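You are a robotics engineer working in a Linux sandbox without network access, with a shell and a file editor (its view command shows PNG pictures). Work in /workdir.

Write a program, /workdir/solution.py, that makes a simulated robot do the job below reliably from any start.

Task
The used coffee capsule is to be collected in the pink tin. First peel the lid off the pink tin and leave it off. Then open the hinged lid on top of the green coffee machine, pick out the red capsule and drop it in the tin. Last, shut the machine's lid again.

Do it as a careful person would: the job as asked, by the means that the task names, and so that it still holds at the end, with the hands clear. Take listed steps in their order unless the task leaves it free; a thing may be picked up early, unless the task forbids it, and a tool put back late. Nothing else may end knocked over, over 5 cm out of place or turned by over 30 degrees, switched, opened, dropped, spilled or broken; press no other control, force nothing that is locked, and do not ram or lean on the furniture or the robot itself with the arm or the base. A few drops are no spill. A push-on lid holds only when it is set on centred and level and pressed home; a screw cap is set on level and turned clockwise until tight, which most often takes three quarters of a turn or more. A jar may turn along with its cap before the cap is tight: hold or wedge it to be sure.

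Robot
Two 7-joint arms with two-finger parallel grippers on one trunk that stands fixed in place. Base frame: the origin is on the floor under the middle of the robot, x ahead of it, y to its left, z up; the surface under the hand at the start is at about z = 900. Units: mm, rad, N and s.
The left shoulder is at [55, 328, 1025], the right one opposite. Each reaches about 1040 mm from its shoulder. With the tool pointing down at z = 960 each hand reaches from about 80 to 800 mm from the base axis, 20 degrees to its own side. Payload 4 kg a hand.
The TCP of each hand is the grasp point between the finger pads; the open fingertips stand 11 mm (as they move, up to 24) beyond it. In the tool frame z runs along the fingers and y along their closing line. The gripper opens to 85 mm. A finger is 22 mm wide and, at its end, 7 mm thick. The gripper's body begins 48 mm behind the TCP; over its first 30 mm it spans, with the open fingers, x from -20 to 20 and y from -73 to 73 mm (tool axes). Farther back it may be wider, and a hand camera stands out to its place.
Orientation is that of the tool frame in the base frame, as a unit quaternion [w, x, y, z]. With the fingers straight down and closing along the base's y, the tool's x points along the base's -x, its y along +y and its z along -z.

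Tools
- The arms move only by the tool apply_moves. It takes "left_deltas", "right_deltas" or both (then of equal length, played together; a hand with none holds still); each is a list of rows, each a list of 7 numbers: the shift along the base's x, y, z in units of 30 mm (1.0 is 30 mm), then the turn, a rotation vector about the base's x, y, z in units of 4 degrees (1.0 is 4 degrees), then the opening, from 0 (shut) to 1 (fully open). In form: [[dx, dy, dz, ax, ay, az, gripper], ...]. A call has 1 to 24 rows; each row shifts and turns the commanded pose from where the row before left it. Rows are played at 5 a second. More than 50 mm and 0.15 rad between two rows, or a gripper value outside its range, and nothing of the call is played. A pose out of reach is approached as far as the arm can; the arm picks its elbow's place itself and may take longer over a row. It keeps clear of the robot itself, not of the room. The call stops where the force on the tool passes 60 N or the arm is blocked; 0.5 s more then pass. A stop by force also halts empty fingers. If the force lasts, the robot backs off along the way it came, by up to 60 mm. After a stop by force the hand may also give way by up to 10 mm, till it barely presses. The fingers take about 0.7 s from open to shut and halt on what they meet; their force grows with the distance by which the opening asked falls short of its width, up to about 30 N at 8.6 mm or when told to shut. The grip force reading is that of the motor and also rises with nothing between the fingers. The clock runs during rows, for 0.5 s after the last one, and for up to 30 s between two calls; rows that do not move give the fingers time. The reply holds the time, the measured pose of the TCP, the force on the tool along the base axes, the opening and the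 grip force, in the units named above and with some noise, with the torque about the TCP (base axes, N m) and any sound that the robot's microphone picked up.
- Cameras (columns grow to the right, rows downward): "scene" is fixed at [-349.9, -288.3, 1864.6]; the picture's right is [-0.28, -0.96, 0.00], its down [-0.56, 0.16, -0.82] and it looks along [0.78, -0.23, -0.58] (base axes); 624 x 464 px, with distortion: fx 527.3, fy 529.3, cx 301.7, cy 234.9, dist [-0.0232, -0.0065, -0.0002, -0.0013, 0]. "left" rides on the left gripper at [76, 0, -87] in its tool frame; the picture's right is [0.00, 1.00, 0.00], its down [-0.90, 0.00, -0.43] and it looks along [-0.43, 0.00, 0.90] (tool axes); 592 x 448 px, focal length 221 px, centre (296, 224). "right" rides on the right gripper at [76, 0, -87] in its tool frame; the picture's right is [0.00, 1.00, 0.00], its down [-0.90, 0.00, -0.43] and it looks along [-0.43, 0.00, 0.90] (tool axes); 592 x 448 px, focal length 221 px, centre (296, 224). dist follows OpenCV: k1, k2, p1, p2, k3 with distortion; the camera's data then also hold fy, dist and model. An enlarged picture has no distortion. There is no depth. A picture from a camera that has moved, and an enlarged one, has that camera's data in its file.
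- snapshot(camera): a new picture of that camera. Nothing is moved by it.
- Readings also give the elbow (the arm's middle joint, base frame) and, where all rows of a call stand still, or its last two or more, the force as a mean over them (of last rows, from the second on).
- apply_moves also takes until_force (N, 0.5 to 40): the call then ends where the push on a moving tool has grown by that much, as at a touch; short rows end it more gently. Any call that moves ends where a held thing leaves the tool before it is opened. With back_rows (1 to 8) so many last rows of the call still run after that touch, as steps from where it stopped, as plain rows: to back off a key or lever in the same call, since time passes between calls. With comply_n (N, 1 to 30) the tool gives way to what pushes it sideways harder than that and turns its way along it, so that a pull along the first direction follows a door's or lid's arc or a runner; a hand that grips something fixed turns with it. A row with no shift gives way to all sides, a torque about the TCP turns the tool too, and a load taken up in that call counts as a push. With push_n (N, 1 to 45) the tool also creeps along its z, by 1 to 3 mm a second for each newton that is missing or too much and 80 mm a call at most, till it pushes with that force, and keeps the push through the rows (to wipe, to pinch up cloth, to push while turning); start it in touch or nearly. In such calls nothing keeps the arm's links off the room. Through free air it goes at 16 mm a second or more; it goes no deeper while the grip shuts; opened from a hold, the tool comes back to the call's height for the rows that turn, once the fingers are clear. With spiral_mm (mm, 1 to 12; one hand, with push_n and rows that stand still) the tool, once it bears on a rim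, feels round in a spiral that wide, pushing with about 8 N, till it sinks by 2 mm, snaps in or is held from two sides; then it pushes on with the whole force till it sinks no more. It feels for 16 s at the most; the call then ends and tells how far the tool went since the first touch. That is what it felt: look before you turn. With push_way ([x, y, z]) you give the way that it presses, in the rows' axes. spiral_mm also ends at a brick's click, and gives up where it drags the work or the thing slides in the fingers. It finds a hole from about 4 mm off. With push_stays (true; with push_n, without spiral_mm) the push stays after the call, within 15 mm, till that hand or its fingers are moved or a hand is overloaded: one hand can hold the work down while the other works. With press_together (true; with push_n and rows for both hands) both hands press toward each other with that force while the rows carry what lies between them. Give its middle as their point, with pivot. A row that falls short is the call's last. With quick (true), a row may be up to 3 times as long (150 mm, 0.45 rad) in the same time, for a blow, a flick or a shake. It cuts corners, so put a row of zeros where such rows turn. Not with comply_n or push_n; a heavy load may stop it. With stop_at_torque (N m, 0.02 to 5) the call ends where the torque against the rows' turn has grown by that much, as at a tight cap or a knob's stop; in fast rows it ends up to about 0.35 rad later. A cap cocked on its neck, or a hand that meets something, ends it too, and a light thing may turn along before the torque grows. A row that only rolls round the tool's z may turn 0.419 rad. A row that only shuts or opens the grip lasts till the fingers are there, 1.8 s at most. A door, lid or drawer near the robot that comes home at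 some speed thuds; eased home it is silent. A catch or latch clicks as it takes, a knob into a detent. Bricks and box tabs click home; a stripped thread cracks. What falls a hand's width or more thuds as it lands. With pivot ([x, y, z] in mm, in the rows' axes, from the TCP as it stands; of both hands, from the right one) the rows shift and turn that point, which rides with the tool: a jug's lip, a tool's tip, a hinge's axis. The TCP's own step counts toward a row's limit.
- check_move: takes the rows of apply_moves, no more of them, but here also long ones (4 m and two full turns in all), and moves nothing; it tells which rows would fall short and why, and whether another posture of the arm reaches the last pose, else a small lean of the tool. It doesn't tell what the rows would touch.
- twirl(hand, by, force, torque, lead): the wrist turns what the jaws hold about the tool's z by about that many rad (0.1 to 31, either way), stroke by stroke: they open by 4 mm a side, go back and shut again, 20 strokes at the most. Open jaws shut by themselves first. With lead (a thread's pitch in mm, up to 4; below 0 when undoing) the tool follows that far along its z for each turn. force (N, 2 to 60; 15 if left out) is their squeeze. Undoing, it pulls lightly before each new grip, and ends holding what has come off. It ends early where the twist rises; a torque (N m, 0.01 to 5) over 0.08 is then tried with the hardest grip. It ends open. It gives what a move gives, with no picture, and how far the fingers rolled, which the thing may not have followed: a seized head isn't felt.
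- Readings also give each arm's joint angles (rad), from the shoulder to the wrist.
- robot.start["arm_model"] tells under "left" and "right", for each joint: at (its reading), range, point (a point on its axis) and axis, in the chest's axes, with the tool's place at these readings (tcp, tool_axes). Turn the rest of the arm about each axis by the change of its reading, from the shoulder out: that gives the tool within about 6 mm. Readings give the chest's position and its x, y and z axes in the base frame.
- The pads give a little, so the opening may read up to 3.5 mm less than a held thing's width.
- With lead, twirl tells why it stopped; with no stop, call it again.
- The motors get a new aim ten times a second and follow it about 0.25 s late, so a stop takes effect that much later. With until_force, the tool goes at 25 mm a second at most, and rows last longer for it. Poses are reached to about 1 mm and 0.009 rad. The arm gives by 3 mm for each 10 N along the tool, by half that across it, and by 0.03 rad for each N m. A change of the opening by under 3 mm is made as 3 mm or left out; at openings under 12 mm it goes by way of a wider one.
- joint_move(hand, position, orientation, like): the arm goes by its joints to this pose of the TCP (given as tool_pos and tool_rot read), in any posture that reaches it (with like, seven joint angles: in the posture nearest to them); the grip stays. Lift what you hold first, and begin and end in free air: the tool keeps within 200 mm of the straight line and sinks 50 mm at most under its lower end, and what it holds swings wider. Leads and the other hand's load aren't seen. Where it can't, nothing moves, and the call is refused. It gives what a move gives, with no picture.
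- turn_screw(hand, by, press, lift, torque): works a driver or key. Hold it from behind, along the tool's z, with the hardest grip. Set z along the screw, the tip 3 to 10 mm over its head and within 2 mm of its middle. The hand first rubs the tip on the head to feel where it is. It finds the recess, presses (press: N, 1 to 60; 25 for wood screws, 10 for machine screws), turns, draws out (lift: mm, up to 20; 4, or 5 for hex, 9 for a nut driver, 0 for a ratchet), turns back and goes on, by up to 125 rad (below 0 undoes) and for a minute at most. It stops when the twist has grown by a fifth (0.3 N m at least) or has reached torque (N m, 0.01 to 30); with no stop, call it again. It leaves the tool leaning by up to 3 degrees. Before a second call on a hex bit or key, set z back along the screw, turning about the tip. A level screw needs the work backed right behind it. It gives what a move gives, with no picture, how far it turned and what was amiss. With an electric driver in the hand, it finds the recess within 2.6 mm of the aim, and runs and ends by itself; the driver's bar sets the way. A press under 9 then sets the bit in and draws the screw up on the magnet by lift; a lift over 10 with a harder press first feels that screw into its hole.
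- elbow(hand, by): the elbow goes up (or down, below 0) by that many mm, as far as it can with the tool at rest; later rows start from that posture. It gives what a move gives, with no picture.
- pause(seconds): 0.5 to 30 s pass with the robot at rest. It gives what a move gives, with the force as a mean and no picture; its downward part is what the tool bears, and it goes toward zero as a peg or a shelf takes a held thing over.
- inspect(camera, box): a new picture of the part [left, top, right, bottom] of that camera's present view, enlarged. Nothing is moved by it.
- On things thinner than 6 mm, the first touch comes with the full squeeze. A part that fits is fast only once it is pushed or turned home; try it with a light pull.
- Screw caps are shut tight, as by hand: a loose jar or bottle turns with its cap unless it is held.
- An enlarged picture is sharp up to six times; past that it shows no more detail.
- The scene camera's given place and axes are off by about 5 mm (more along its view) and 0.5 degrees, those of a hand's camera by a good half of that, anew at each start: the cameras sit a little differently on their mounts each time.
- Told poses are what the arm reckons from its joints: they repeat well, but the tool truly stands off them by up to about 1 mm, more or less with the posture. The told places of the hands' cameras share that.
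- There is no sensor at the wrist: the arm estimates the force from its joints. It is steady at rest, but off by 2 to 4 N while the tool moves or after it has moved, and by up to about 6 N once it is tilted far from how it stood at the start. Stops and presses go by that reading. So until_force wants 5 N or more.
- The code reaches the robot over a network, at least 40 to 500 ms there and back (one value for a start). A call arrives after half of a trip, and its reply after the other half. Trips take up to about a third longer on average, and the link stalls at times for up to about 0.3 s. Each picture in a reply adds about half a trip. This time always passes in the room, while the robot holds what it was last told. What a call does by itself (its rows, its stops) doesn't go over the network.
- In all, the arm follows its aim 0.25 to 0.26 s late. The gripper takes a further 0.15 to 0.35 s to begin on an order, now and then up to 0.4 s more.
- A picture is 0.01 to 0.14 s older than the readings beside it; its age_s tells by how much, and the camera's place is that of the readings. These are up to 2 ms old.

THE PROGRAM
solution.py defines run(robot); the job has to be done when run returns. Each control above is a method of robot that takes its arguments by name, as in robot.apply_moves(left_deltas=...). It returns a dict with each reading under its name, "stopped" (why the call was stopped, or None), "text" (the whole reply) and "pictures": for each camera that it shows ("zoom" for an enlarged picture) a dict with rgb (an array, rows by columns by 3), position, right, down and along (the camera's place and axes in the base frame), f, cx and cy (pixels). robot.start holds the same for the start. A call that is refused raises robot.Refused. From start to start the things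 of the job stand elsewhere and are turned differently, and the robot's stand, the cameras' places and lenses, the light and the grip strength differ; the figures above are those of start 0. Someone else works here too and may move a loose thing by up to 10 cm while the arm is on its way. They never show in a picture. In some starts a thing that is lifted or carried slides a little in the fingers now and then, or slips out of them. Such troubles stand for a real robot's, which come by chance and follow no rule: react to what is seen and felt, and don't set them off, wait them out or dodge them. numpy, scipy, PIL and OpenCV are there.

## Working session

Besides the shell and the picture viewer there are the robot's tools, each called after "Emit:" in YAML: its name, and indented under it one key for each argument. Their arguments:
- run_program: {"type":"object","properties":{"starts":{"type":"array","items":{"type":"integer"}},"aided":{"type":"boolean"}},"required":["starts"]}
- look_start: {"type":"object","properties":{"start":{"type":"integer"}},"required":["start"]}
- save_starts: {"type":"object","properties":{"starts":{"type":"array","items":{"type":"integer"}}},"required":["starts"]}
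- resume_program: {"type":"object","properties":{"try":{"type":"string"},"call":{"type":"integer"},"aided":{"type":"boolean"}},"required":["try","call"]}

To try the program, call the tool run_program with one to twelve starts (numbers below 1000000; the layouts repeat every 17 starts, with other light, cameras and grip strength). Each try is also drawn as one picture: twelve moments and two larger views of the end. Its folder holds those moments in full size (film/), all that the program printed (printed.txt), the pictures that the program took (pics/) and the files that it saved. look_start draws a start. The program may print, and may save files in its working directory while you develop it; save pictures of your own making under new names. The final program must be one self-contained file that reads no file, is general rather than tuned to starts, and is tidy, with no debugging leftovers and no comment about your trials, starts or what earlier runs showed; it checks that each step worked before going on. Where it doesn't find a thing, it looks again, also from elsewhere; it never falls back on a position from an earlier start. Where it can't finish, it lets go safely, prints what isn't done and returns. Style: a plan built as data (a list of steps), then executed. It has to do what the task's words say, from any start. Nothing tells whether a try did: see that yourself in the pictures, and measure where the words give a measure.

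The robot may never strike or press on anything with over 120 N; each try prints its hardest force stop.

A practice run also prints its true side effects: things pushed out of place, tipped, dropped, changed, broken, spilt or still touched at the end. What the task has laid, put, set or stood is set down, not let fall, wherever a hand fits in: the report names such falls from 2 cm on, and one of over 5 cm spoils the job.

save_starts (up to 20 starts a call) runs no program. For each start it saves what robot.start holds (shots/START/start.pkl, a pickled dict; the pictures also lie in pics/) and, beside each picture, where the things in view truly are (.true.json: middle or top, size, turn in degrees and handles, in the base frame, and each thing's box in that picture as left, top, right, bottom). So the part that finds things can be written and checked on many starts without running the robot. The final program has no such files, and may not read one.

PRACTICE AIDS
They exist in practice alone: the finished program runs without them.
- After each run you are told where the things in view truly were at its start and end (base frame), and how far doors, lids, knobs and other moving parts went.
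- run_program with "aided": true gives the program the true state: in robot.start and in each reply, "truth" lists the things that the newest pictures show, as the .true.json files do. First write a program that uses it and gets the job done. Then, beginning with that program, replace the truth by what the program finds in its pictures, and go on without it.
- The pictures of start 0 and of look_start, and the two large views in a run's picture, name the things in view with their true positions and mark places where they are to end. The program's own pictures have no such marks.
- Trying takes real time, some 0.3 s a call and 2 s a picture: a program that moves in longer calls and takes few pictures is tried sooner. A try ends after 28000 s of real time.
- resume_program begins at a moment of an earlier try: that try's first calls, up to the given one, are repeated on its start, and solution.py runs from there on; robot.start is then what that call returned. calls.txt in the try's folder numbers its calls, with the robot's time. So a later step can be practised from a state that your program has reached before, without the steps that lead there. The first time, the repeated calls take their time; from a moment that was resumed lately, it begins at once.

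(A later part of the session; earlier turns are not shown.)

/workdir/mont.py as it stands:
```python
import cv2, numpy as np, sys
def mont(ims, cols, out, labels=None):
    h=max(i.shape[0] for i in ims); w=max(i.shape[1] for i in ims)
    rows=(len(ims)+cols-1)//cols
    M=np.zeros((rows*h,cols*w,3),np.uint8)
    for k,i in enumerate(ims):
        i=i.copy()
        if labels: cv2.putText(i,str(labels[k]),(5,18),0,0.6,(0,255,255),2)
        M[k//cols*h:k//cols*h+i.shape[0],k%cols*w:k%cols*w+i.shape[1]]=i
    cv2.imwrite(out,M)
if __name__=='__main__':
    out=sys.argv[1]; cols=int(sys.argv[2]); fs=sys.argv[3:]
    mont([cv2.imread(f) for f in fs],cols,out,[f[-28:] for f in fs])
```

```bash
cd /workdir && ls && cat solution.py
```

```text
__pycache__
cal.py
dv.py
geo.py
lib.py
mont.py
pics
post.py
runs
shots
solution.py
start0
t1.py
t10.py
t11.py
t2.py
t3.py
t4.py
t5.py
t6.py
t7.py
t8.py
t9.py
v
vis.py
import pickle
import numpy as np, cv2
from scipy.spatial.transform import Rotation

UP = np.array([0., 0., 1.])
COUNTER = 900.
TIN_TOP, LID_TOP = COUNTER + 113, COUNTER + 116
WRIST = 310.
HINGE = np.array([0., 0., 1129.]); KNOB = np.array([143.5, 0., 1103.]); SEAT = np.array([49., 0., 1085.])
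WORKTOP = np.array([(574, 42), (286, -267), (131, -131), (198, -7), (109, 89), (34, 214), (100, 344), (12, 454), (303, 1016), (795, 722), (479, 131)], np.float32)
rad = np.radians

class Failed(Exception): pass
def unit(v): return np.asarray(v, float) / np.linalg.norm(v)
def heading(a): return np.array([np.cos(a), np.sin(a), 0.])
def bearing(v): return np.arctan2(v[1], v[0])
def turned(v): return Rotation.from_rotvec(v).as_matrix()
def at_height(p, z): return np.array([p[0], p[1], z], float)
def wrap(a, period=2 * np.pi): return (a + period / 2) % period - period / 2
def attitude(yaw, pitch=0.):
    z = heading(yaw) * np.sin(pitch) - UP * np.cos(pitch)
    x = heading(yaw) * np.cos(pitch) + UP * np.sin(pitch)
    return np.stack([x, np.cross(z, x), z], 1)
def gap(p, a, b):
    p, a, b = p[:2], a[:2], b[:2]
    t = np.clip((p - a) @ (b - a) / max((b - a) @ (b - a), 1e-6), 0, 1)
    return np.linalg.norm(a + t * (b - a) - p)

TRUTH = {}; DATA = []
import builtins
LOG = open('log.txt', 'w')
def note(*a): LOG.write(' '.join(map(str, a)) + '\n')
def print(*a): note(*a); builtins.print(*a)
class Hand:
    def __init__(self, robot, side):
        self.robot, self.side = robot, side
        self.opening = 1.
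        self.read(robot.start)
        self.aim = self.pose
        self.shoulder = np.array(robot.start['arm_model'][side]['point'][1]) + robot.start['chest position']
    def read(self, reply):
        w, x, y, z = reply[self.side + '_tool_rot']
        self.pose = np.array(reply[self.side + '_tool_pos']), Rotation.from_quat([x, y, z, w]).as_matrix()
        self.width = reply[self.side + '_gripper_width']
        self.force = np.array(reply[self.side + '_wrist_force'])
        self.joints = reply[self.side + '_joint angles']
        for t in reply.get('truth', []): TRUTH[t['name']] = t
        LOG.write(' '.join(map(str, (' ', self.side[0], reply['clock'], self.pose[0], 'F', self.force, 'T', reply[self.side + '_ft_torque'], 'w', self.width, 'q', np.array(self.joints), 'el', np.array(reply[self.side + '_elbow']), (reply['stopped'] or '')[:150], reply.get('heard') or '')))+'\n')
        if reply['stopped'] and 'as much as was asked' not in reply['stopped']: print(reply['clock'], self.side, reply['stopped'][:150])
    def move(self, *poses, step=30., turn=.1, opening=None, touch=None):
        if opening is not None: self.opening = opening
        rows, (p, R) = [], self.aim
        for q, Q in poses:
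            q, Q = (p if q is None else q), (R if Q is None else Q)
            shift, spin = q - p, Rotation.from_matrix(Q @ R.T).as_rotvec()
            n = max(1, int(np.ceil(max(np.linalg.norm(shift) / step, np.linalg.norm(spin) / turn))))
            rows += [[*(shift / n / 30).tolist(), *(np.degrees(spin) / n / 4).tolist(), self.opening]] * n
            p, R = q, Q
        options = {'until_force': touch} if touch else {}
        for i in range(0, len(rows), 24):
            reply = self.robot.apply_moves(**{self.side + '_deltas': rows[i:i + 24]}, **options)
            self.read(reply)
            if reply['stopped']:
                self.aim = self.pose
                return False
        self.aim = p, R
        return True
    def go(self, p=None, R=None, **kw): return self.move((p, R), **kw)
    def shift(self, d, **kw): return self.go(self.aim[0] + d, **kw)
    def jaws(self, opening):
        self.go(opening=opening); return self.width
    def swing(self, p, R, like):
        x, y, z, w = Rotation.from_matrix(R).as_quat().tolist()
        reply = self.robot.joint_move(hand=self.side, position=p.tolist(), orientation=[w, x, y, z], like=[float(a) for a in like])
        self.read(reply); self.aim = self.pose if reply['stopped'] else (p, R)
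    def look(self, tag):
        reply = self.robot.snapshot(camera=self.side)
        for t in reply.get('truth', []): TRUTH[t['name']] = t
        pic = reply['pictures'][self.side]
        DATA.append(dict(tag=tag, pic=pic, pose=self.pose, width=self.width, truth=dict(TRUTH), seen=[t['name'] for t in reply.get('truth', [])]))
        note('  look', tag, [(k, TRUTH[k]['centre'], TRUTH[k].get('tilt', TRUTH[k].get('now'))) for k in ('tea tin', 'lid', ' coffee capsule', 'capsule lid') if k in TRUTH])
        return pic
    def lower(self, z, force=6, step=4):
        for _ in range(3):
            before = self.pose[0][2]
            if self.go(at_height(self.aim[0], z), step=step, touch=force) or before - self.pose[0][2] < 1.5: break
        return self.pose[0][2]

def true_tin(name='tea tin'):
    t = TRUTH[name]; return at_height(t['centre'], 0), rad(t['yaw'])

class Job:
    def __init__(self, robot):
        self.robot = robot
        self.left, self.right = Hand(robot, 'left'), Hand(robot, 'right')
    def place(self, local): return self.origin + turned(UP * self.yaw) @ np.asarray(local, float)
    def local(self, p): return turned(-UP * self.yaw) @ (p - self.origin)
    def margin(self, p): return cv2.pointPolygonTest(WORKTOP, tuple(map(float, self.local(p)[:2])), True)
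    def shelf(self, p):
        x, y, _ = self.local(p); return ((x - 1) * 704 - (y + 108) * 358) / 790
    def survey(self):
        r = self.right; b = rad(-45)
        d = r.pose[0] - r.shoulder
        if np.hypot(d[0], d[1]) > 300: r.go(at_height(r.shoulder + 290 * heading(bearing(d)), r.pose[0][2]))
        r.swing(at_height(r.shoulder + 430 * heading(b), 1210), attitude(b, rad(60)), [b, -.2, 0, 2, 0, .3, 0])
        r.look('survey')
        m = TRUTH['capsule lid']; self.origin = at_height(m['pivot'], 0); self.yaw = bearing(np.array(m['handles'][0]) - m['pivot'])
        for b in rad([-110, -85, -60, -35, -10, 15]):
            r.go(at_height(r.shoulder + 310 * heading(b), 1190), attitude(b, rad(20)), step=40, turn=.13)
            r.look('sweep')
    def holdable(self, c, h):
        L, R = self.left.shoulder, self.right.shoulder
        for back in (300, 400):
            w = c - back * heading(h)
            if w[0] < R[0] + 100 or not 350 < np.linalg.norm((w - L)[:2]) < 675 or min(gap(R, L, w), gap(R, w, c)) < 150: return False
            if abs(wrap(h - bearing(w - L))) > rad(75): return False
        return 190 < np.linalg.norm((c - R)[:2]) < 620 and gap(self.place([120, 0, 0]), w, c) > 170
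    def station(self, c, yaw):
        best = None
        for dx in range(-300, 401, 20):
            for dy in range(-300, 401, 20):
                s = c + [dx, dy, 0]
                if (dx or dy) and (self.margin(s) < 75 or self.shelf(s) < 70): continue
                for k in range(4):
                    for dh in range(-45, 46, 15):
                        h = yaw + k * np.pi / 2 + rad(dh)
                        cost = np.hypot(dx, dy) + abs(dh) * 1.5
                        if (best is None or cost < best[0]) and self.holdable(s, h): best = cost, s, h, h - rad(dh)
        return best
    def lid_spot(self, home, s, h):
        best = None
        for dx in range(-400, 401, 20):
            for dy in range(-400, 401, 20):
                p = s + [dx, dy, 0]
                if self.margin(p) < 70 or self.shelf(p) < 70 or gap(p, s, s - 400 * heading(h)) < 165 or gap(p, s, home) < 160: continue
                if not 220 < np.linalg.norm((p - self.right.shoulder)[:2]) < 620 or self.local(p)[1] > 260: continue
                cost = np.hypot(dx, dy)
                if best is None or cost < best[0]: best = cost, p
        return best[1]
    def peel(self):
        r, l = self.right, self.left
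        for attempt in range(5):
            c, yaw = true_tin()
            cost, s, h, h0 = self.station(c, yaw); print('station', cost, s, np.degrees([h, h0]))
            h = wrap(h); h0 = wrap(h0)
            r.go(at_height(c - 30 * heading(h0), 1070), attitude(h0, rad(20))); r.look('tin_mid')
            if np.linalg.norm(true_tin()[0] - c) > 5: print('MOVED', r.pose[0], c, true_tin()); continue
            r.go(at_height(c, 1036), attitude(h0)); r.look('tin_close')
            if np.linalg.norm(true_tin()[0] - c) > 5: print('MOVED', r.pose[0], c, true_tin()); continue
            if r.lower(1013) < 1016 and r.jaws(0) > 78: break
            r.go(at_height(r.aim[0], 1050), opening=1)
        else: raise Failed('lid')
        if cost:
            r.shift(UP * 7, step=3)
            if not r.go(at_height(s, 1020), attitude(h), step=15, turn=.06): raise Failed('carry')
            r.lower(1013)
        R = attitude(h, rad(68)); grip = at_height(s - 15 * heading(h), 945)
        b = bearing(s - l.shoulder); park = l.pose, l.joints
        l.swing(grip - R[:, 2] * 110 + UP * 30, R, [-b, .8, 0, 1.5, 0, -.4, 0])
        l.go(grip - R[:, 2] * 60); l.look('left')
        l.go(grip, step=6, touch=8); l.jaws(0)
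        p, Q = r.aim; edge = at_height(p, TIN_TOP) - Q[:, 1] * 40
        T = turned(-Q[:, 0] * rad(5))
        note('peel', edge + T @ (p - edge) - p)
        r.go(edge + T @ (p - edge), T @ Q, turn=.015)
        r.go(at_height(p, 1043), Q, step=4)
        r.look('peeled')
        spot = self.lid_spot(c, s, h); print('spot', spot)
        if r.go(at_height(spot, 1043), step=20):
            r.go(at_height(spot, 925), step=20); r.lower(910); r.jaws(1); r.shift(UP * 40, step=8)
        r.go(at_height(r.aim[0], 1050), opening=1); r.look('lid_down')
        if cost:
            r.go(at_height(s, 1036)); r.look('open_held'); r.lower(1006); r.jaws(0)
        l.jaws(1); l.go(grip - R[:, 2] * 70, step=10); l.go(grip - R[:, 2] * 110 + UP * 30)
        l.swing(at_height(l.shoulder + 330 * heading(rad(-10)), 1180), attitude(rad(-10), rad(20)), [.2, 0, 0, 1.6, 0, 1.2, 0])
        if cost:
            r.shift(UP * 7, step=3)
            r.go(at_height(c, 1013), attitude(h0), step=15, turn=.06); r.lower(1002); r.jaws(1); r.shift(UP * 30, step=8); r.go(at_height(r.aim[0], 1050))
        h = bearing(c - r.shoulder); r.go(at_height(c - 50 * heading(h), 1075), attitude(h, rad(20))); r.look('after_peel')
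    def knob(self, angle):
        return self.place(HINGE + turned([0, -rad(angle), 0]) @ (KNOB - HINGE))
    def lid_pose(self):
        return attitude(self.yaw + np.pi, rad(80))
    def open(self):
        r = self.right; R = self.lid_pose(); f = heading(self.yaw)
        r.go(self.place([290, 0, 1180]), attitude(self.yaw + np.pi, rad(55))); r.look('machine_high')
        r.go(self.knob(0) - R[:, 2] * 60, R); r.look('machine_low')
        r.go(self.knob(0) - R[:, 2] * 25, opening=.55, step=15)
        r.go(self.knob(0) - R[:, 2] * 7, step=5, touch=8); r.jaws(0)
        for a0 in (0, 30, 60):
            r.move(*[(self.knob(a) - R[:, 2] * 7, None) for a in np.arange(a0 + 4, a0 + 33, 4)])
        r.jaws(.55); r.shift(-R[:, 2] * 70, step=15); r.look('opened')
    def capsule(self):
        r = self.right; R = attitude(self.yaw + np.pi, rad(84)); f = heading(self.yaw); C = self.place(SEAT)
        r.go(self.place([170, 0, 1200]))
        r.go(self.place([150, 0, 1112]), R); r.look('capsule')
        r.go(at_height(C + f * 14, 1104), step=12, touch=8)
        z = r.lower(1090, step=2); note('ring', z)
        r.shift(UP * .7); r.jaws(0)
        r.shift(UP * 18, step=4); r.shift(f * 130, step=15); r.look('held')
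        c, yaw = true_tin(); h = bearing(c - r.shoulder)
        if not r.go(at_height(c - 60 * heading(h), 1080), attitude(h, rad(20)), step=20, turn=.08): r.look('lost'); raise Failed('capsule')
        r.look('open_mid')
        if np.linalg.norm(true_tin()[0] - c) > 5: print('MOVED open', r.pose[0], c, true_tin())
        c, yaw = true_tin()
        r.go(at_height(c + heading(h) * 4, 1050), attitude(h), step=15); r.look('open_close')
        r.lower(1012, step=6); r.jaws((r.width + 12) / 85); r.shift(UP * 40, step=10)
        r.go(at_height(c - heading(h) * 42, 1075), attitude(h, rad(20)), opening=1); r.look('dropped')
    def shut(self):
        r = self.right; R = self.lid_pose()
        r.go(self.place([230, 0, 1230]), R); r.look('to_shut')
        r.go(self.knob(92) - R[:, 2] * 70, opening=.55)
        r.go(self.knob(92) - R[:, 2] * 7, step=8, touch=8); r.jaws(0)
        for a0 in (92, 64, 36):
            r.move(*[(self.knob(a) - R[:, 2] * 7, None) for a in np.arange(a0 - 4, a0 - 29, -4)])
        r.move(*[(self.knob(a) - R[:, 2] * 7, None) for a in np.arange(7, -3, -1)], touch=8)
        r.jaws(.55); r.shift(-R[:, 2] * 80, step=15); r.look('shut')

def run(robot):
    np.set_printoptions(precision=1, suppress=True, linewidth=200)
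    job = Job(robot)
    try:
        for step in (job.survey, job.peel, job.open, job.capsule, job.shut):
            note(step.__name__); step()
    finally:
        pickle.dump(DATA, open('data.pkl', 'wb')); LOG.flush()
```

```bash
cd /workdir && cat vis.py && cat dv.py && cat lib.py && cat geo.py
```

```text
import itertools
import numpy as np, cv2
from scipy.ndimage import map_coordinates
from scipy.spatial.transform import Rotation
UP = np.array([0., 0., 1.]); rad = np.radians
def unit(v): return np.asarray(v, float) / np.linalg.norm(v)
def heading(a): return np.array([np.cos(a), np.sin(a), 0.])
def bearing(v): return np.arctan2(v[1], v[0])
def turned(v): return Rotation.from_rotvec(v).as_matrix()
def at_height(p, z): return np.array([p[0], p[1], z], float)
def wrap(a, period=2 * np.pi): return (a + period / 2) % period - period / 2
def box(*spans): return np.stack(np.meshgrid(*spans, indexing='ij'), -1).reshape(-1, len(spans)).astype(float)

class View:
    def __init__(self, picture, pose, width, offset=np.zeros(3)):
        self.pose, self.width = pose, width
        self.eye = picture['position'] + pose[1] @ offset
        self.axes = np.array([picture['right'], picture['down'], picture['along']])
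        self.focal, self.centre = picture['f'], np.array([picture['cx'], picture['cy']])
        self.rgb = picture['rgb'].astype(np.float32)
        self.log = np.log(cv2.GaussianBlur(self.rgb, (0, 0), .7) + 8)
        self.seen = 1 - self.silhouette(part @ pose[1].T + pose[0] for part in gripper_parts(width))
    def project(self, points):
        local = (points - self.eye) @ self.axes.T
        return local[..., :2] / np.maximum(local[..., 2:], 5) * self.focal + self.centre
    def on_level(self, pixel, z):
        ray = np.append((pixel - self.centre) / self.focal, 1) @ self.axes
        return self.eye + ray * (z - self.eye[2]) / ray[2]
    def silhouette(self, solids):
        mask = np.zeros(self.rgb.shape[:2], np.uint8)
        for solid in solids:
            hull = cv2.convexHull(np.int32(np.round(self.project(solid) * 8)))
            cv2.fillConvexPoly(mask, hull, 1, shift=3)
        return mask
    def sample(self, image, points):
        uv = self.project(points).astype(np.float32)
        values = cv2.remap(np.float32(image), uv.reshape(-1, uv.shape[-2], 2), None, cv2.INTER_LINEAR)
        return values.reshape(uv.shape[:-1] + image.shape[2:])
    @property
    def tint(self):
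        """log colour over that of the prevailing background"""
        return np.moveaxis(self.log - np.median(self.log[::4, ::4][self.seen[::4, ::4] > 0], 0), 2, 0)

def ramp(x, low, high): return np.clip((x - low) / (high - low), 0, 1)
def pink(view):
    r, g, b = view.tint
    return ramp((r + b) / 2 - g, .08, .2) * ramp(b - g, .08, .2) * ramp(r - g, 1.2, .9)
def steel(view):
    r, g, b = view.tint
    return ramp(g, -.15, -.45) * ramp(r - g, .15, 0)
def green(view):
    r, g, b = view.tint
    return ramp(g - r - .15 * g, .08, .2) * ramp(g - (r + b) / 2, .02, .09) * ramp(g, .25, 0)
def red(view):
    r, g, b = np.moveaxis(view.log, 2, 0)
    return ramp(r - np.maximum(g, b), .8, 1.2)

def level_grid(centre, reach, step, z):
    span = np.arange(-reach, reach + step / 2, step)
    return box(centre[0] + span, centre[1] + span, [z]).reshape(len(span), len(span), 3)

def rounded_square(half, corner):
    run = np.linspace(-1, 1, 8) * (half - corner)
    bend = rad([25, 65])
    normals = np.array([heading(a) for a in [0] * 8 + list(bend)])
    points = np.array([(half - corner, y, 0) for y in [*run, run[-1], run[-1]]]) + corner * normals
    quarters = [turned(UP * k * np.pi / 2).T for k in range(4)]
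    return np.vstack([points @ q for q in quarters]), np.vstack([normals @ q for q in quarters])

def outline_contrast(view, shape, poses, blur):
    half, corner, top, skirt = shape
    points, normals = rounded_square(half, corner)
    turns = turned(poses[:, 2:3] * UP).transpose(0, 2, 1)
    normals = normals @ turns
    points = points @ turns + poses[:, None, :3] * [1, 1, 0] + UP * top + normals * poses[:, None, 3:]
    facing = ((view.eye - points) * normals).sum(2, keepdims=True) > 0
    points = points - UP * skirt * facing
    inner, outer = (view.sample(view.log, points + normals * d) for d in (-blur, blur))
    step = outer - inner
    light = step.mean(2, keepdims=True)
    strength = np.sqrt(light[..., 0] ** 2 + 4 * ((step - light) ** 2).sum(2))
    seen = view.sample(view.seen, points + normals * blur)
    return (np.tanh(strength / .5) * seen + .3 * (1 - seen)).mean(1)

def refine_square(view, shape, pose, stages=((2.5, 3), (.8, 1.5), (.25, 1))):
    for step, blur in stages:
        span = np.arange(-3, 4) * step
        poses = pose + box(span, span, span / 45, span[1:-1] * (step < 1))
        scores = outline_contrast(view, shape, poses, blur)
        pose = poses[scores.argmax()]
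    return pose, outline_contrast(view, shape, pose[None], 2.5)[0]

def find_square(view, shape, tone, near, reach):
    grid = level_grid(near, reach + 30, 4, shape[2])
    seen = view.sample(view.seen, grid)
    fill = cv2.blur(view.sample(tone(view), grid) * seen, (15, 15))
    likely = np.flatnonzero(fill > max(.2, .5 * fill.max()))
    if not len(likely): return None, 0, 0
    places, fill = grid.reshape(-1, 3)[likely], fill.ravel()[likely]
    best = -1, None, 0
    for yaw in rad(np.arange(0, 90, 9)):
        poses = np.c_[places[:, :2], np.tile([yaw, 0], (len(places), 1))]
        scores = outline_contrast(view, shape, poses, 3.5) + .3 * fill
        k = scores.argmax()
        if scores[k] > best[0]: best = scores[k], poses[k], fill[k]
    return *refine_square(view, shape, best[1]), best[2]

LID = (38.2, 15., 1013., 14.)
MOUTH = (35.3, 12., 1013., 0.)

def gripper_parts(width):
    y = width / 2
    tip = fingertips(width) + 1
    finger = [box((-12, 12), (y - 1, y + 9), (tip, tip - 40)),
              np.vstack([box((-15, 15), (y - 2, y + 20), (tip - 38,)), box((-20, 20), (6, 50 + y / 2), (-78,))])]
    return finger + [part * [1, -1, 1] for part in finger] + [box((-38, 38), (-40, 40), (-63, -80))]

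def fingertips(width): return np.interp(width, (0, 35, 60, 77, 85), (24, 23, 19, 14, 11))

def camera_offset(views):
    y = views[0].width / 2
    edges = [((11, y + 6.2, 8.9), (11, y + 1.2, 8.9), 5), ((8.5, y, 11), (-8.5, y, 11), 10),
             ((-11, y, 7.5), (-11, y, -20), 14), ((11, y + 6.6, 0), (11, y + 6.6, 8), 4)]
    points, along = [], []
    for a, b, n in edges:
        for side in (1, -1):
            line = np.linspace(a, b, n) * [1, side, 1]
            points += list(line); along += [side * unit(line[-1] - line[0])] * n
    points, along = np.array(points), np.array(along)
    first = views[0]; p, R = first.pose
    pixels = lambda local: first.project(local @ R.T + p)
    tangent = pixels(points + along) - pixels(points)
    outward = tangent[:, ::-1] * [1, -1] / np.linalg.norm(tangent, axis=1)[:, None]
    grey = np.median([np.sqrt(v.rgb.mean(2) + 4) for v in views], 0)
    level = lambda uv: map_coordinates(grey, [uv[..., 1], uv[..., 0]], order=1, mode='nearest')
    offset = np.zeros(3)
    for step, count, blur in ((1, 11, 1.8), (.3, 4, 1), (.1, 4, .8)):
        tries = offset + box(*[np.arange(-count, count + 1) * step] * 3)
        uv = pixels(points - tries[:, None])
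        contrast = np.tanh((level(uv - outward * blur) - level(uv + outward * blur)) / 2.5)
        offset = tries[contrast.mean(1).argmax()]
    return offset, contrast.mean(1).max()

def overlay(views, tone, grid):
    """mean of a tone over the views that show each point"""
    seen = np.array([v.sample(v.seen, grid) for v in views])
    tones = np.array([v.sample(tone(v), grid) for v in views])
    return (tones * seen).sum(0) / np.maximum(seen.sum(0), 1.5)

def peaks(heat, grid, floor, apart, count=4):
    heat, found = heat.copy(), []
    while len(found) < count and heat.max() > floor:
        found.append((grid.reshape(-1, 3)[heat.argmax()],heat.max()))
        heat[np.linalg.norm(grid - found[-1][0], axis=2) < apart] = 0
    return found

def lid_heat(views, centre, z):
    grid = level_grid(centre, 800, 5, z)
    tone = overlay(views, pink, grid)
    return cv2.blur(tone, (14, 14)) - cv2.blur(tone, (30, 30)), grid

def flatness(views, grid):
    smooth = lambda a, s: cv2.GaussianBlur(a, (0, 0), s)
    layers = []
    for v in views:
        light = v.sample(v.log.mean(2), grid)
        grain = np.tanh((smooth(light, .8) - smooth(light, 3)) / .03)
        r, g, b = (v.sample(t, grid) for t in v.tint)
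        wooden = (np.abs(b - r) < .25) & (b - r < .14) & (np.abs(r + b - 2 * g) < .2)
        layers.append((grain, cv2.erode(v.sample(v.seen, grid), np.ones((7, 7))) > .99, wooden))
    best = np.zeros(grid.shape[:2], np.float32)
    for (a, seen_a, wa), (b, seen_b, wb) in itertools.combinations(layers, 2):
        both = np.float32(seen_a & seen_b)
        match = smooth(a * b * both, 5) / np.sqrt(smooth(a * a * both, 5) * smooth(b * b * both, 5) + 1e-4)
        best = np.maximum(best, match * both * (wa | wb))
    return best

HINGE, KNOB, SEAT = np.array([0., 0., 1129.]), np.array([143.5, 0., 1103.]), np.array([49., 0., 1085.])
def prism(back, front, half, nose, low, high):
    bend = rad(np.arange(-90, 91, 22.5))
    side = np.sign(bend) * (half - nose) + nose * np.sin(bend)
    plan = [(back, -half), *zip(front - nose + nose * np.cos(bend), side), (back, half)]
    return np.array([(x, y, z) for x, y in plan for z in (low, high)], float)
HOUSING = [prism(-97, 88, 54, 50, 900, 1072), prism(-97, 0, 54, 2, 1072, 1127), prism(60, 116, 35, 18, 1045, 1072)]
FLAP = prism(0, 119, 54.5, 54, 1075, 1127)
def swung(points, angle): return (points - HINGE) @ turned([0, -angle, 0]).T + HINGE
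def placed(points, pose): return points @ turned(UP * pose[2]).T + at_height(pose, 0)
def machine_solids(pose, angle): return [placed(s, pose) for s in HOUSING + [swung(FLAP, angle)]]

BALL = np.array([(x, r * np.cos(a), r * np.sin(a)) for x, r in ((-10, 10.3), (-3, 12.8), (4, 10.3), (7.5, 4.5)) for a in rad(np.arange(0, 360, 22.5))])
def climb(score, start, steps, rounds):
    best, top = np.array(start, float), score(start)
    moves = np.vstack([steps, -np.array(steps)])
    while rounds:
        scores = [score(best + move) for move in moves]
        if max(scores) > top: best, top = best + moves[np.argmax(scores)], max(scores)
        else: moves, rounds = moves / 2, rounds - 1
    return best, top

def machine_match(views, knob_weight):
    layers = [(v, np.float32((2 * green(v) - 1) * v.seen)) for v in views]
    def score(pose):
        total = 0
        for view, evidence in layers:
            knob = view.silhouette([placed(swung(KNOB + BALL, pose[3]), pose)])
            body = view.silhouette(machine_solids(pose, pose[3]))
            total += cv2.sumElems(evidence * body)[0] - knob_weight * evidence[knob > 0].sum()
        return total
    return score

def machine_steps(pose, size, angle=False):
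    ahead, aside = heading(pose[2]), heading(pose[2] + np.pi / 2)
    steps = [[*ahead[:2], 0, 0], [*aside[:2], 0, 0], [*-aside[:2], 1 / KNOB[0], 0], [0, 0, .01, 0]]
    return size * np.array(steps + [[0, 0, 0, .01]] * angle)

def spot_machine(view):
    tone = green(view) * view.seen
    count, _, stats, centres = cv2.connectedComponentsWithStats(np.uint8(cv2.blur(tone, (9, 9)) > .6))
    fits = []
    score = machine_match([view], 1)
    for k in range(1, count):
        if stats[k, cv2.CC_STAT_AREA] < 1500: continue
        middle = view.on_level(centres[k], 1040)
        if (middle - view.eye) @ view.axes[2] < 0 or np.linalg.norm(middle - view.eye) > 1200: continue
        for turn in rad(np.arange(-120, 121, 40)):
            pose = np.array([*middle[:2], bearing(view.eye - middle) + turn, 0])
            fits.append(climb(score, pose, machine_steps(pose, 20), 3))
    if not fits: return None, 0
    pose = max(fits, key=lambda fit: fit[1])[0]
    return pose, tone[view.silhouette(machine_solids(pose, 0)) * view.seen > 0].mean()

def fit_machine(views, pose, angle=False):
    pose = climb(machine_match(views, 1), pose, machine_steps(pose, 8, angle), 2)[0]
    return climb(machine_match(views, 4), pose, machine_steps(pose, 2, angle), 4)[0]
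import pickle,glob,numpy as np,cv2,re
from mont import mont
def runs(pat='01[4-9]'):
    for f in sorted(glob.glob(f'/workdir/runs/{pat}_start*/data.pkl')):
        yield f.split('/')[-2],pickle.load(open(f,'rb'))
def views(tag,pat='01[4-9]'):
    for n,D in runs(pat):
        for d in D:
            if d['tag'] in (tag if isinstance(tag,(list,tuple)) else [tag]): yield n,d,D
def sheet(tag,out,cols=4,scale=.75,pat='01[4-9]',crop=None):
    ims=[];lb=[]
    for n,d,_ in views(tag,pat):
        im=d['pic']['rgb'][:,:,::-1]
        if crop: im=im[crop[1]:crop[3],crop[0]:crop[2]]
        ims.append(cv2.resize(im,None,fx=scale,fy=scale,interpolation=cv2.INTER_AREA if scale<1 else cv2.INTER_CUBIC)); lb.append(n[4:])
    mont(ims,cols,out,lb)
from vis import *
import os
np.set_printoptions(precision=2,suppress=True,linewidth=200)
_C={}
def allruns(pat='01[4-9]'):
    for n,D in runs(pat):
        V=[View(d['pic'],d['pose'],d['width']) for d in D if d['width']>84.5 and d['tag'] in('survey','sweep','overview','machine_high','tin_mid','lid_down','dropped','to_shut')][:7]
        o,s=camera_offset(V)
        for d in D:
            if d['tag']!='left': d['view']=View(d['pic'],d['pose'],d['width'],o)
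        yield n,D,o
def tintruth(d,name='tea tin'):
    t=d['truth'][name]; return np.array([*t['centre'][:2],rad(t['yaw'])])
def err(p,t,v):
    e=at_height(p-t,0); x=unit(at_height(v.pose[1][:,0],0)); return np.array([e@x,e@v.pose[1][:,1],np.degrees(wrap(p[2]-t[2],np.pi/2))])
def mtruth(d):
    m=d['truth']['capsule lid']; k=np.array(m['handles'][0],float); p=np.array(m['pivot'],float)
    y=rad(d['truth']['coffee machine']['yaw']-90) if 'coffee machine' in d['truth'] else bearing(k-p)
    return np.array([p[0],p[1],y]),rad(m['now'])
import numpy as np, cv2
from scipy.spatial.transform import Rotation as Rot
UP=np.array([0,0,1.])
def unit(v): v=np.asarray(v,float); return v/np.linalg.norm(v)
def hd(a): return np.array([np.cos(a),np.sin(a),0.])
def rv(v): return Rot.from_rotvec(v).as_matrix()
def logr(R): return Rot.from_matrix(R).as_rotvec()
def quat2R(q): return Rot.from_quat([q[1],q[2],q[3],q[0]]).as_matrix()
def R2quat(R): q=Rot.from_matrix(R).as_quat(); return [float(q[3]),float(q[0]),float(q[1]),float(q[2])]
def frame(z,x):
    z=unit(z); x=np.asarray(x,float); x=unit(x-z*(x@z)); return np.stack([x,np.cross(z,x),z],1)
def tool(yaw,pitch,flip=False):
    """fingers lean from straight down by pitch toward heading yaw; camera on the near/under side unless flip"""
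    z=hd(yaw)*np.sin(pitch)-UP*np.cos(pitch); x=-hd(yaw)*np.cos(pitch)-UP*np.sin(pitch)
    return frame(z,-x if flip else x)
def rod(a,t):
    K=np.array([[0,-a[2],a[1]],[a[2],0,-a[0]],[-a[1],a[0],0]]); return np.eye(3)+np.sin(t)*K+(1-np.cos(t))*K@K
class Arm:
    def __init__(s,start,hand):
        m=start['arm_model'][hand]; C=np.array(start['chest axes']).T; o=np.array(start['chest position'])
        s.at=np.array(m['at']); s.lim=np.array(m['range']); s.P=np.array(m['point'])@C.T+o
        s.A=np.array([unit(a) for a in m['axis']])@C.T; s.tcp=C@np.array(m['tcp'])+o
        s.R=C@np.array(m['tool_axes']).T
    def fk(s,q):
        R=np.eye(3); t=np.zeros(3); P=[];A=[]
        for i in range(7):
            P.append(R@s.P[i]+t); A.append(R@s.A[i])
            Q=rod(s.A[i],q[i]-s.at[i]); t=t+R@(s.P[i]-Q@s.P[i]); R=R@Q
        return R@s.tcp+t,R@s.R,np.array(P),np.array(A)
    def ik(s,p,R,q,n=60):
        q=np.array(q,float)
        for _ in range(n):
            tp,tR,P,A=s.fk(q)
            e=np.r_[(p-tp)/300,logr(R@tR.T)]
            if np.linalg.norm(e)<1e-3: return q
            J=np.r_[np.cross(A,tp-P).T/300,A.T]
            d=J.T@np.linalg.solve(J@J.T+1e-3*np.eye(6),e)
            q=np.clip(q+d*min(1,.4/np.abs(d).max()),s.lim[:,0]+.03,s.lim[:,1]-.03)
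        return None
class Bot:
    def __init__(s,robot):
        s.r=robot; s.last=robot.start; s.verbose=True
        s.grip={h:min(1,s.last[h+'_gripper_width']/85) for h in('left','right')}
        s.truth={}; s.note(robot.start)
    def note(s,r):
        if 'right_tool_pos' in r: s.last=r
        for t in r.get('truth',[]) or []: s.truth[t['name']]=t
        return r
    def pose(s,h): return np.array(s.last[h+'_tool_pos']),quat2R(s.last[h+'_tool_rot'])
    def q(s,h): return np.array(s.last[h+'_joint angles'])
    def show(s,h,tag=''):
        l=s.last
        print(tag,h,'t',l['clock'],'p',l[h+'_tool_pos'],'F',l[h+'_wrist_force'],'T',l[h+'_ft_torque'],'w',l[h+'_gripper_width'],'gf',l[h+'_finger_force'],'q',l[h+'_joint angles'],'el',l[h+'_elbow'],'STOP '+str(l['stopped']) if l['stopped'] else '', *[x for x in l['text'].split('\n') if 'sound' in x or 'heard' in x])
    def rows(s,h,poses,step,turn,grip):
        p,R=s.pose(h); rows=[]
        for p2,R2 in poses:
            p2=p if p2 is None else np.asarray(p2,float); R2=R if R2 is None else R2
            d=p2-p; w=logr(R2@R.T); n=max(1,int(np.ceil(max(np.linalg.norm(d)/step,np.linalg.norm(w)/turn))))
            rows+=[[*(d/n/30).tolist(),*(np.degrees(w)/n/4).tolist(),grip]]*n; p,R=p2,R2
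        return rows
    def path(s,h,poses,step=35,turn=.12,grip=None,tag='',hold=0,**kw):
        if grip is not None: s.grip[h]=grip
        rows=s.rows(h,poses,step,turn,s.grip[h])+[[0,0,0,0,0,0,s.grip[h]]]*hold
        for i in range(0,len(rows),24):
            r=s.note(s.r.apply_moves(**{h+'_deltas':rows[i:i+24]},**kw))
            if r['stopped']: break
        if s.verbose: s.show(h,tag)
        return r
    def go(s,h,p=None,R=None,**kw): return s.path(h,[(p,R)],**kw)
    def by(s,h,d,**kw): return s.go(h,s.pose(h)[0]+np.asarray(d,float),**kw)
    def jaws(s,h,g,tag='jaws'):
        s.grip[h]=g; r=s.note(s.r.apply_moves(**{h+'_deltas':[[0,0,0,0,0,0,g]]})); s.show(h,tag); return r
    def joint(s,h,p,R,like=None,tag='joint'):
        kw={} if like is None else {'like':[float(x) for x in like]}
        r=s.note(s.r.joint_move(hand=h,position=[float(x) for x in p],orientation=R2quat(R),**kw)); s.show(h,tag); return r
    def snap(s,c): return s.note(s.r.snapshot(camera=c))['pictures'][c]
    def zoom(s,c,box): return s.note(s.r.inspect(camera=c,box=[int(b) for b in box]))['pictures']['zoom']
    def zoomat(s,c,P,rad,pic=None):
        from geo import proj
        pic=pic or s.snap(c); u=proj(pic,P); r=rad*pic['f']/((np.asarray(P)-pic['position'])@pic['along'])
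        H,W=pic['rgb'].shape[:2]
        return s.zoom(c,[max(0,u[0]-r*W/H),max(0,u[1]-r),min(W,u[0]+r*W/H),min(H,u[1]+r)])
import numpy as np, cv2, pickle, json
def load(s): return pickle.load(open(f'/workdir/shots/{s}/start.pkl','rb'))
def loadpic(path):
    d=json.load(open(path.replace('.png','.json')))
    d={k:(np.array(v) if isinstance(v,list) else v) for k,v in d.items()}
    d['rgb']=cv2.imread(path)[:,:,::-1].copy()
    return d
def proj(c,P):
    P=np.asarray(P,float)-c['position']
    z=P@c['along']; x=P@c['right']/z; y=P@c['down']/z
    if 'dist' in c:
        k1,k2,p1,p2,k3=c['dist']; r=x*x+y*y; g=1+k1*r+k2*r*r+k3*r**3
        x,y=x*g+2*p1*x*y+p2*(r+2*x*x), y*g+p1*(r+2*y*y)+2*p2*x*y
    return np.stack([c['f']*x+c['cx'],c.get('fy',c['f'])*y+c['cy']],-1)
def ray(c,uv):
    uv=np.asarray(uv,float)
    x=(uv[...,0]-c['cx'])/c['f']; y=(uv[...,1]-c['cy'])/c.get('fy',c['f'])
    if 'dist' in c:
        k1,k2,p1,p2,k3=c['dist']; x0,y0=x,y
        for _ in range(8):
            r=x*x+y*y; g=1+k1*r+k2*r*r+k3*r**3
            x,y=(x0-2*p1*x*y-p2*(r+2*x*x))/g,(y0-p1*(r+2*y*y)-2*p2*x*y)/g
    return x[...,None]*c['right']+y[...,None]*c['down']+c['along']
def onz(c,uv,z):
    d=ray(c,uv); return c['position']+d*((z-c['position'][2])/d[...,2])[...,None]
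def tri(obs):
    A=np.zeros((3,3)); b=np.zeros(3)
    for c,uv in obs:
        d=ray(c,uv); d/=np.linalg.norm(d); M=np.eye(3)-np.outer(d,d); A+=M; b+=M@c['position']
    return np.linalg.solve(A,b)
def ortho(c,z,x0,x1,y0,y1,res):
    xs=np.arange(x1,x0,-res); ys=np.arange(y1,y0,-res)
    X,Y=np.meshgrid(xs,ys,indexing='ij')
    uv=proj(c,np.stack([X,Y,np.full_like(X,z,dtype=float)],-1)).astype(np.float32)
    return cv2.remap(c['rgb'],uv[...,0],uv[...,1],cv2.INTER_LINEAR)
```

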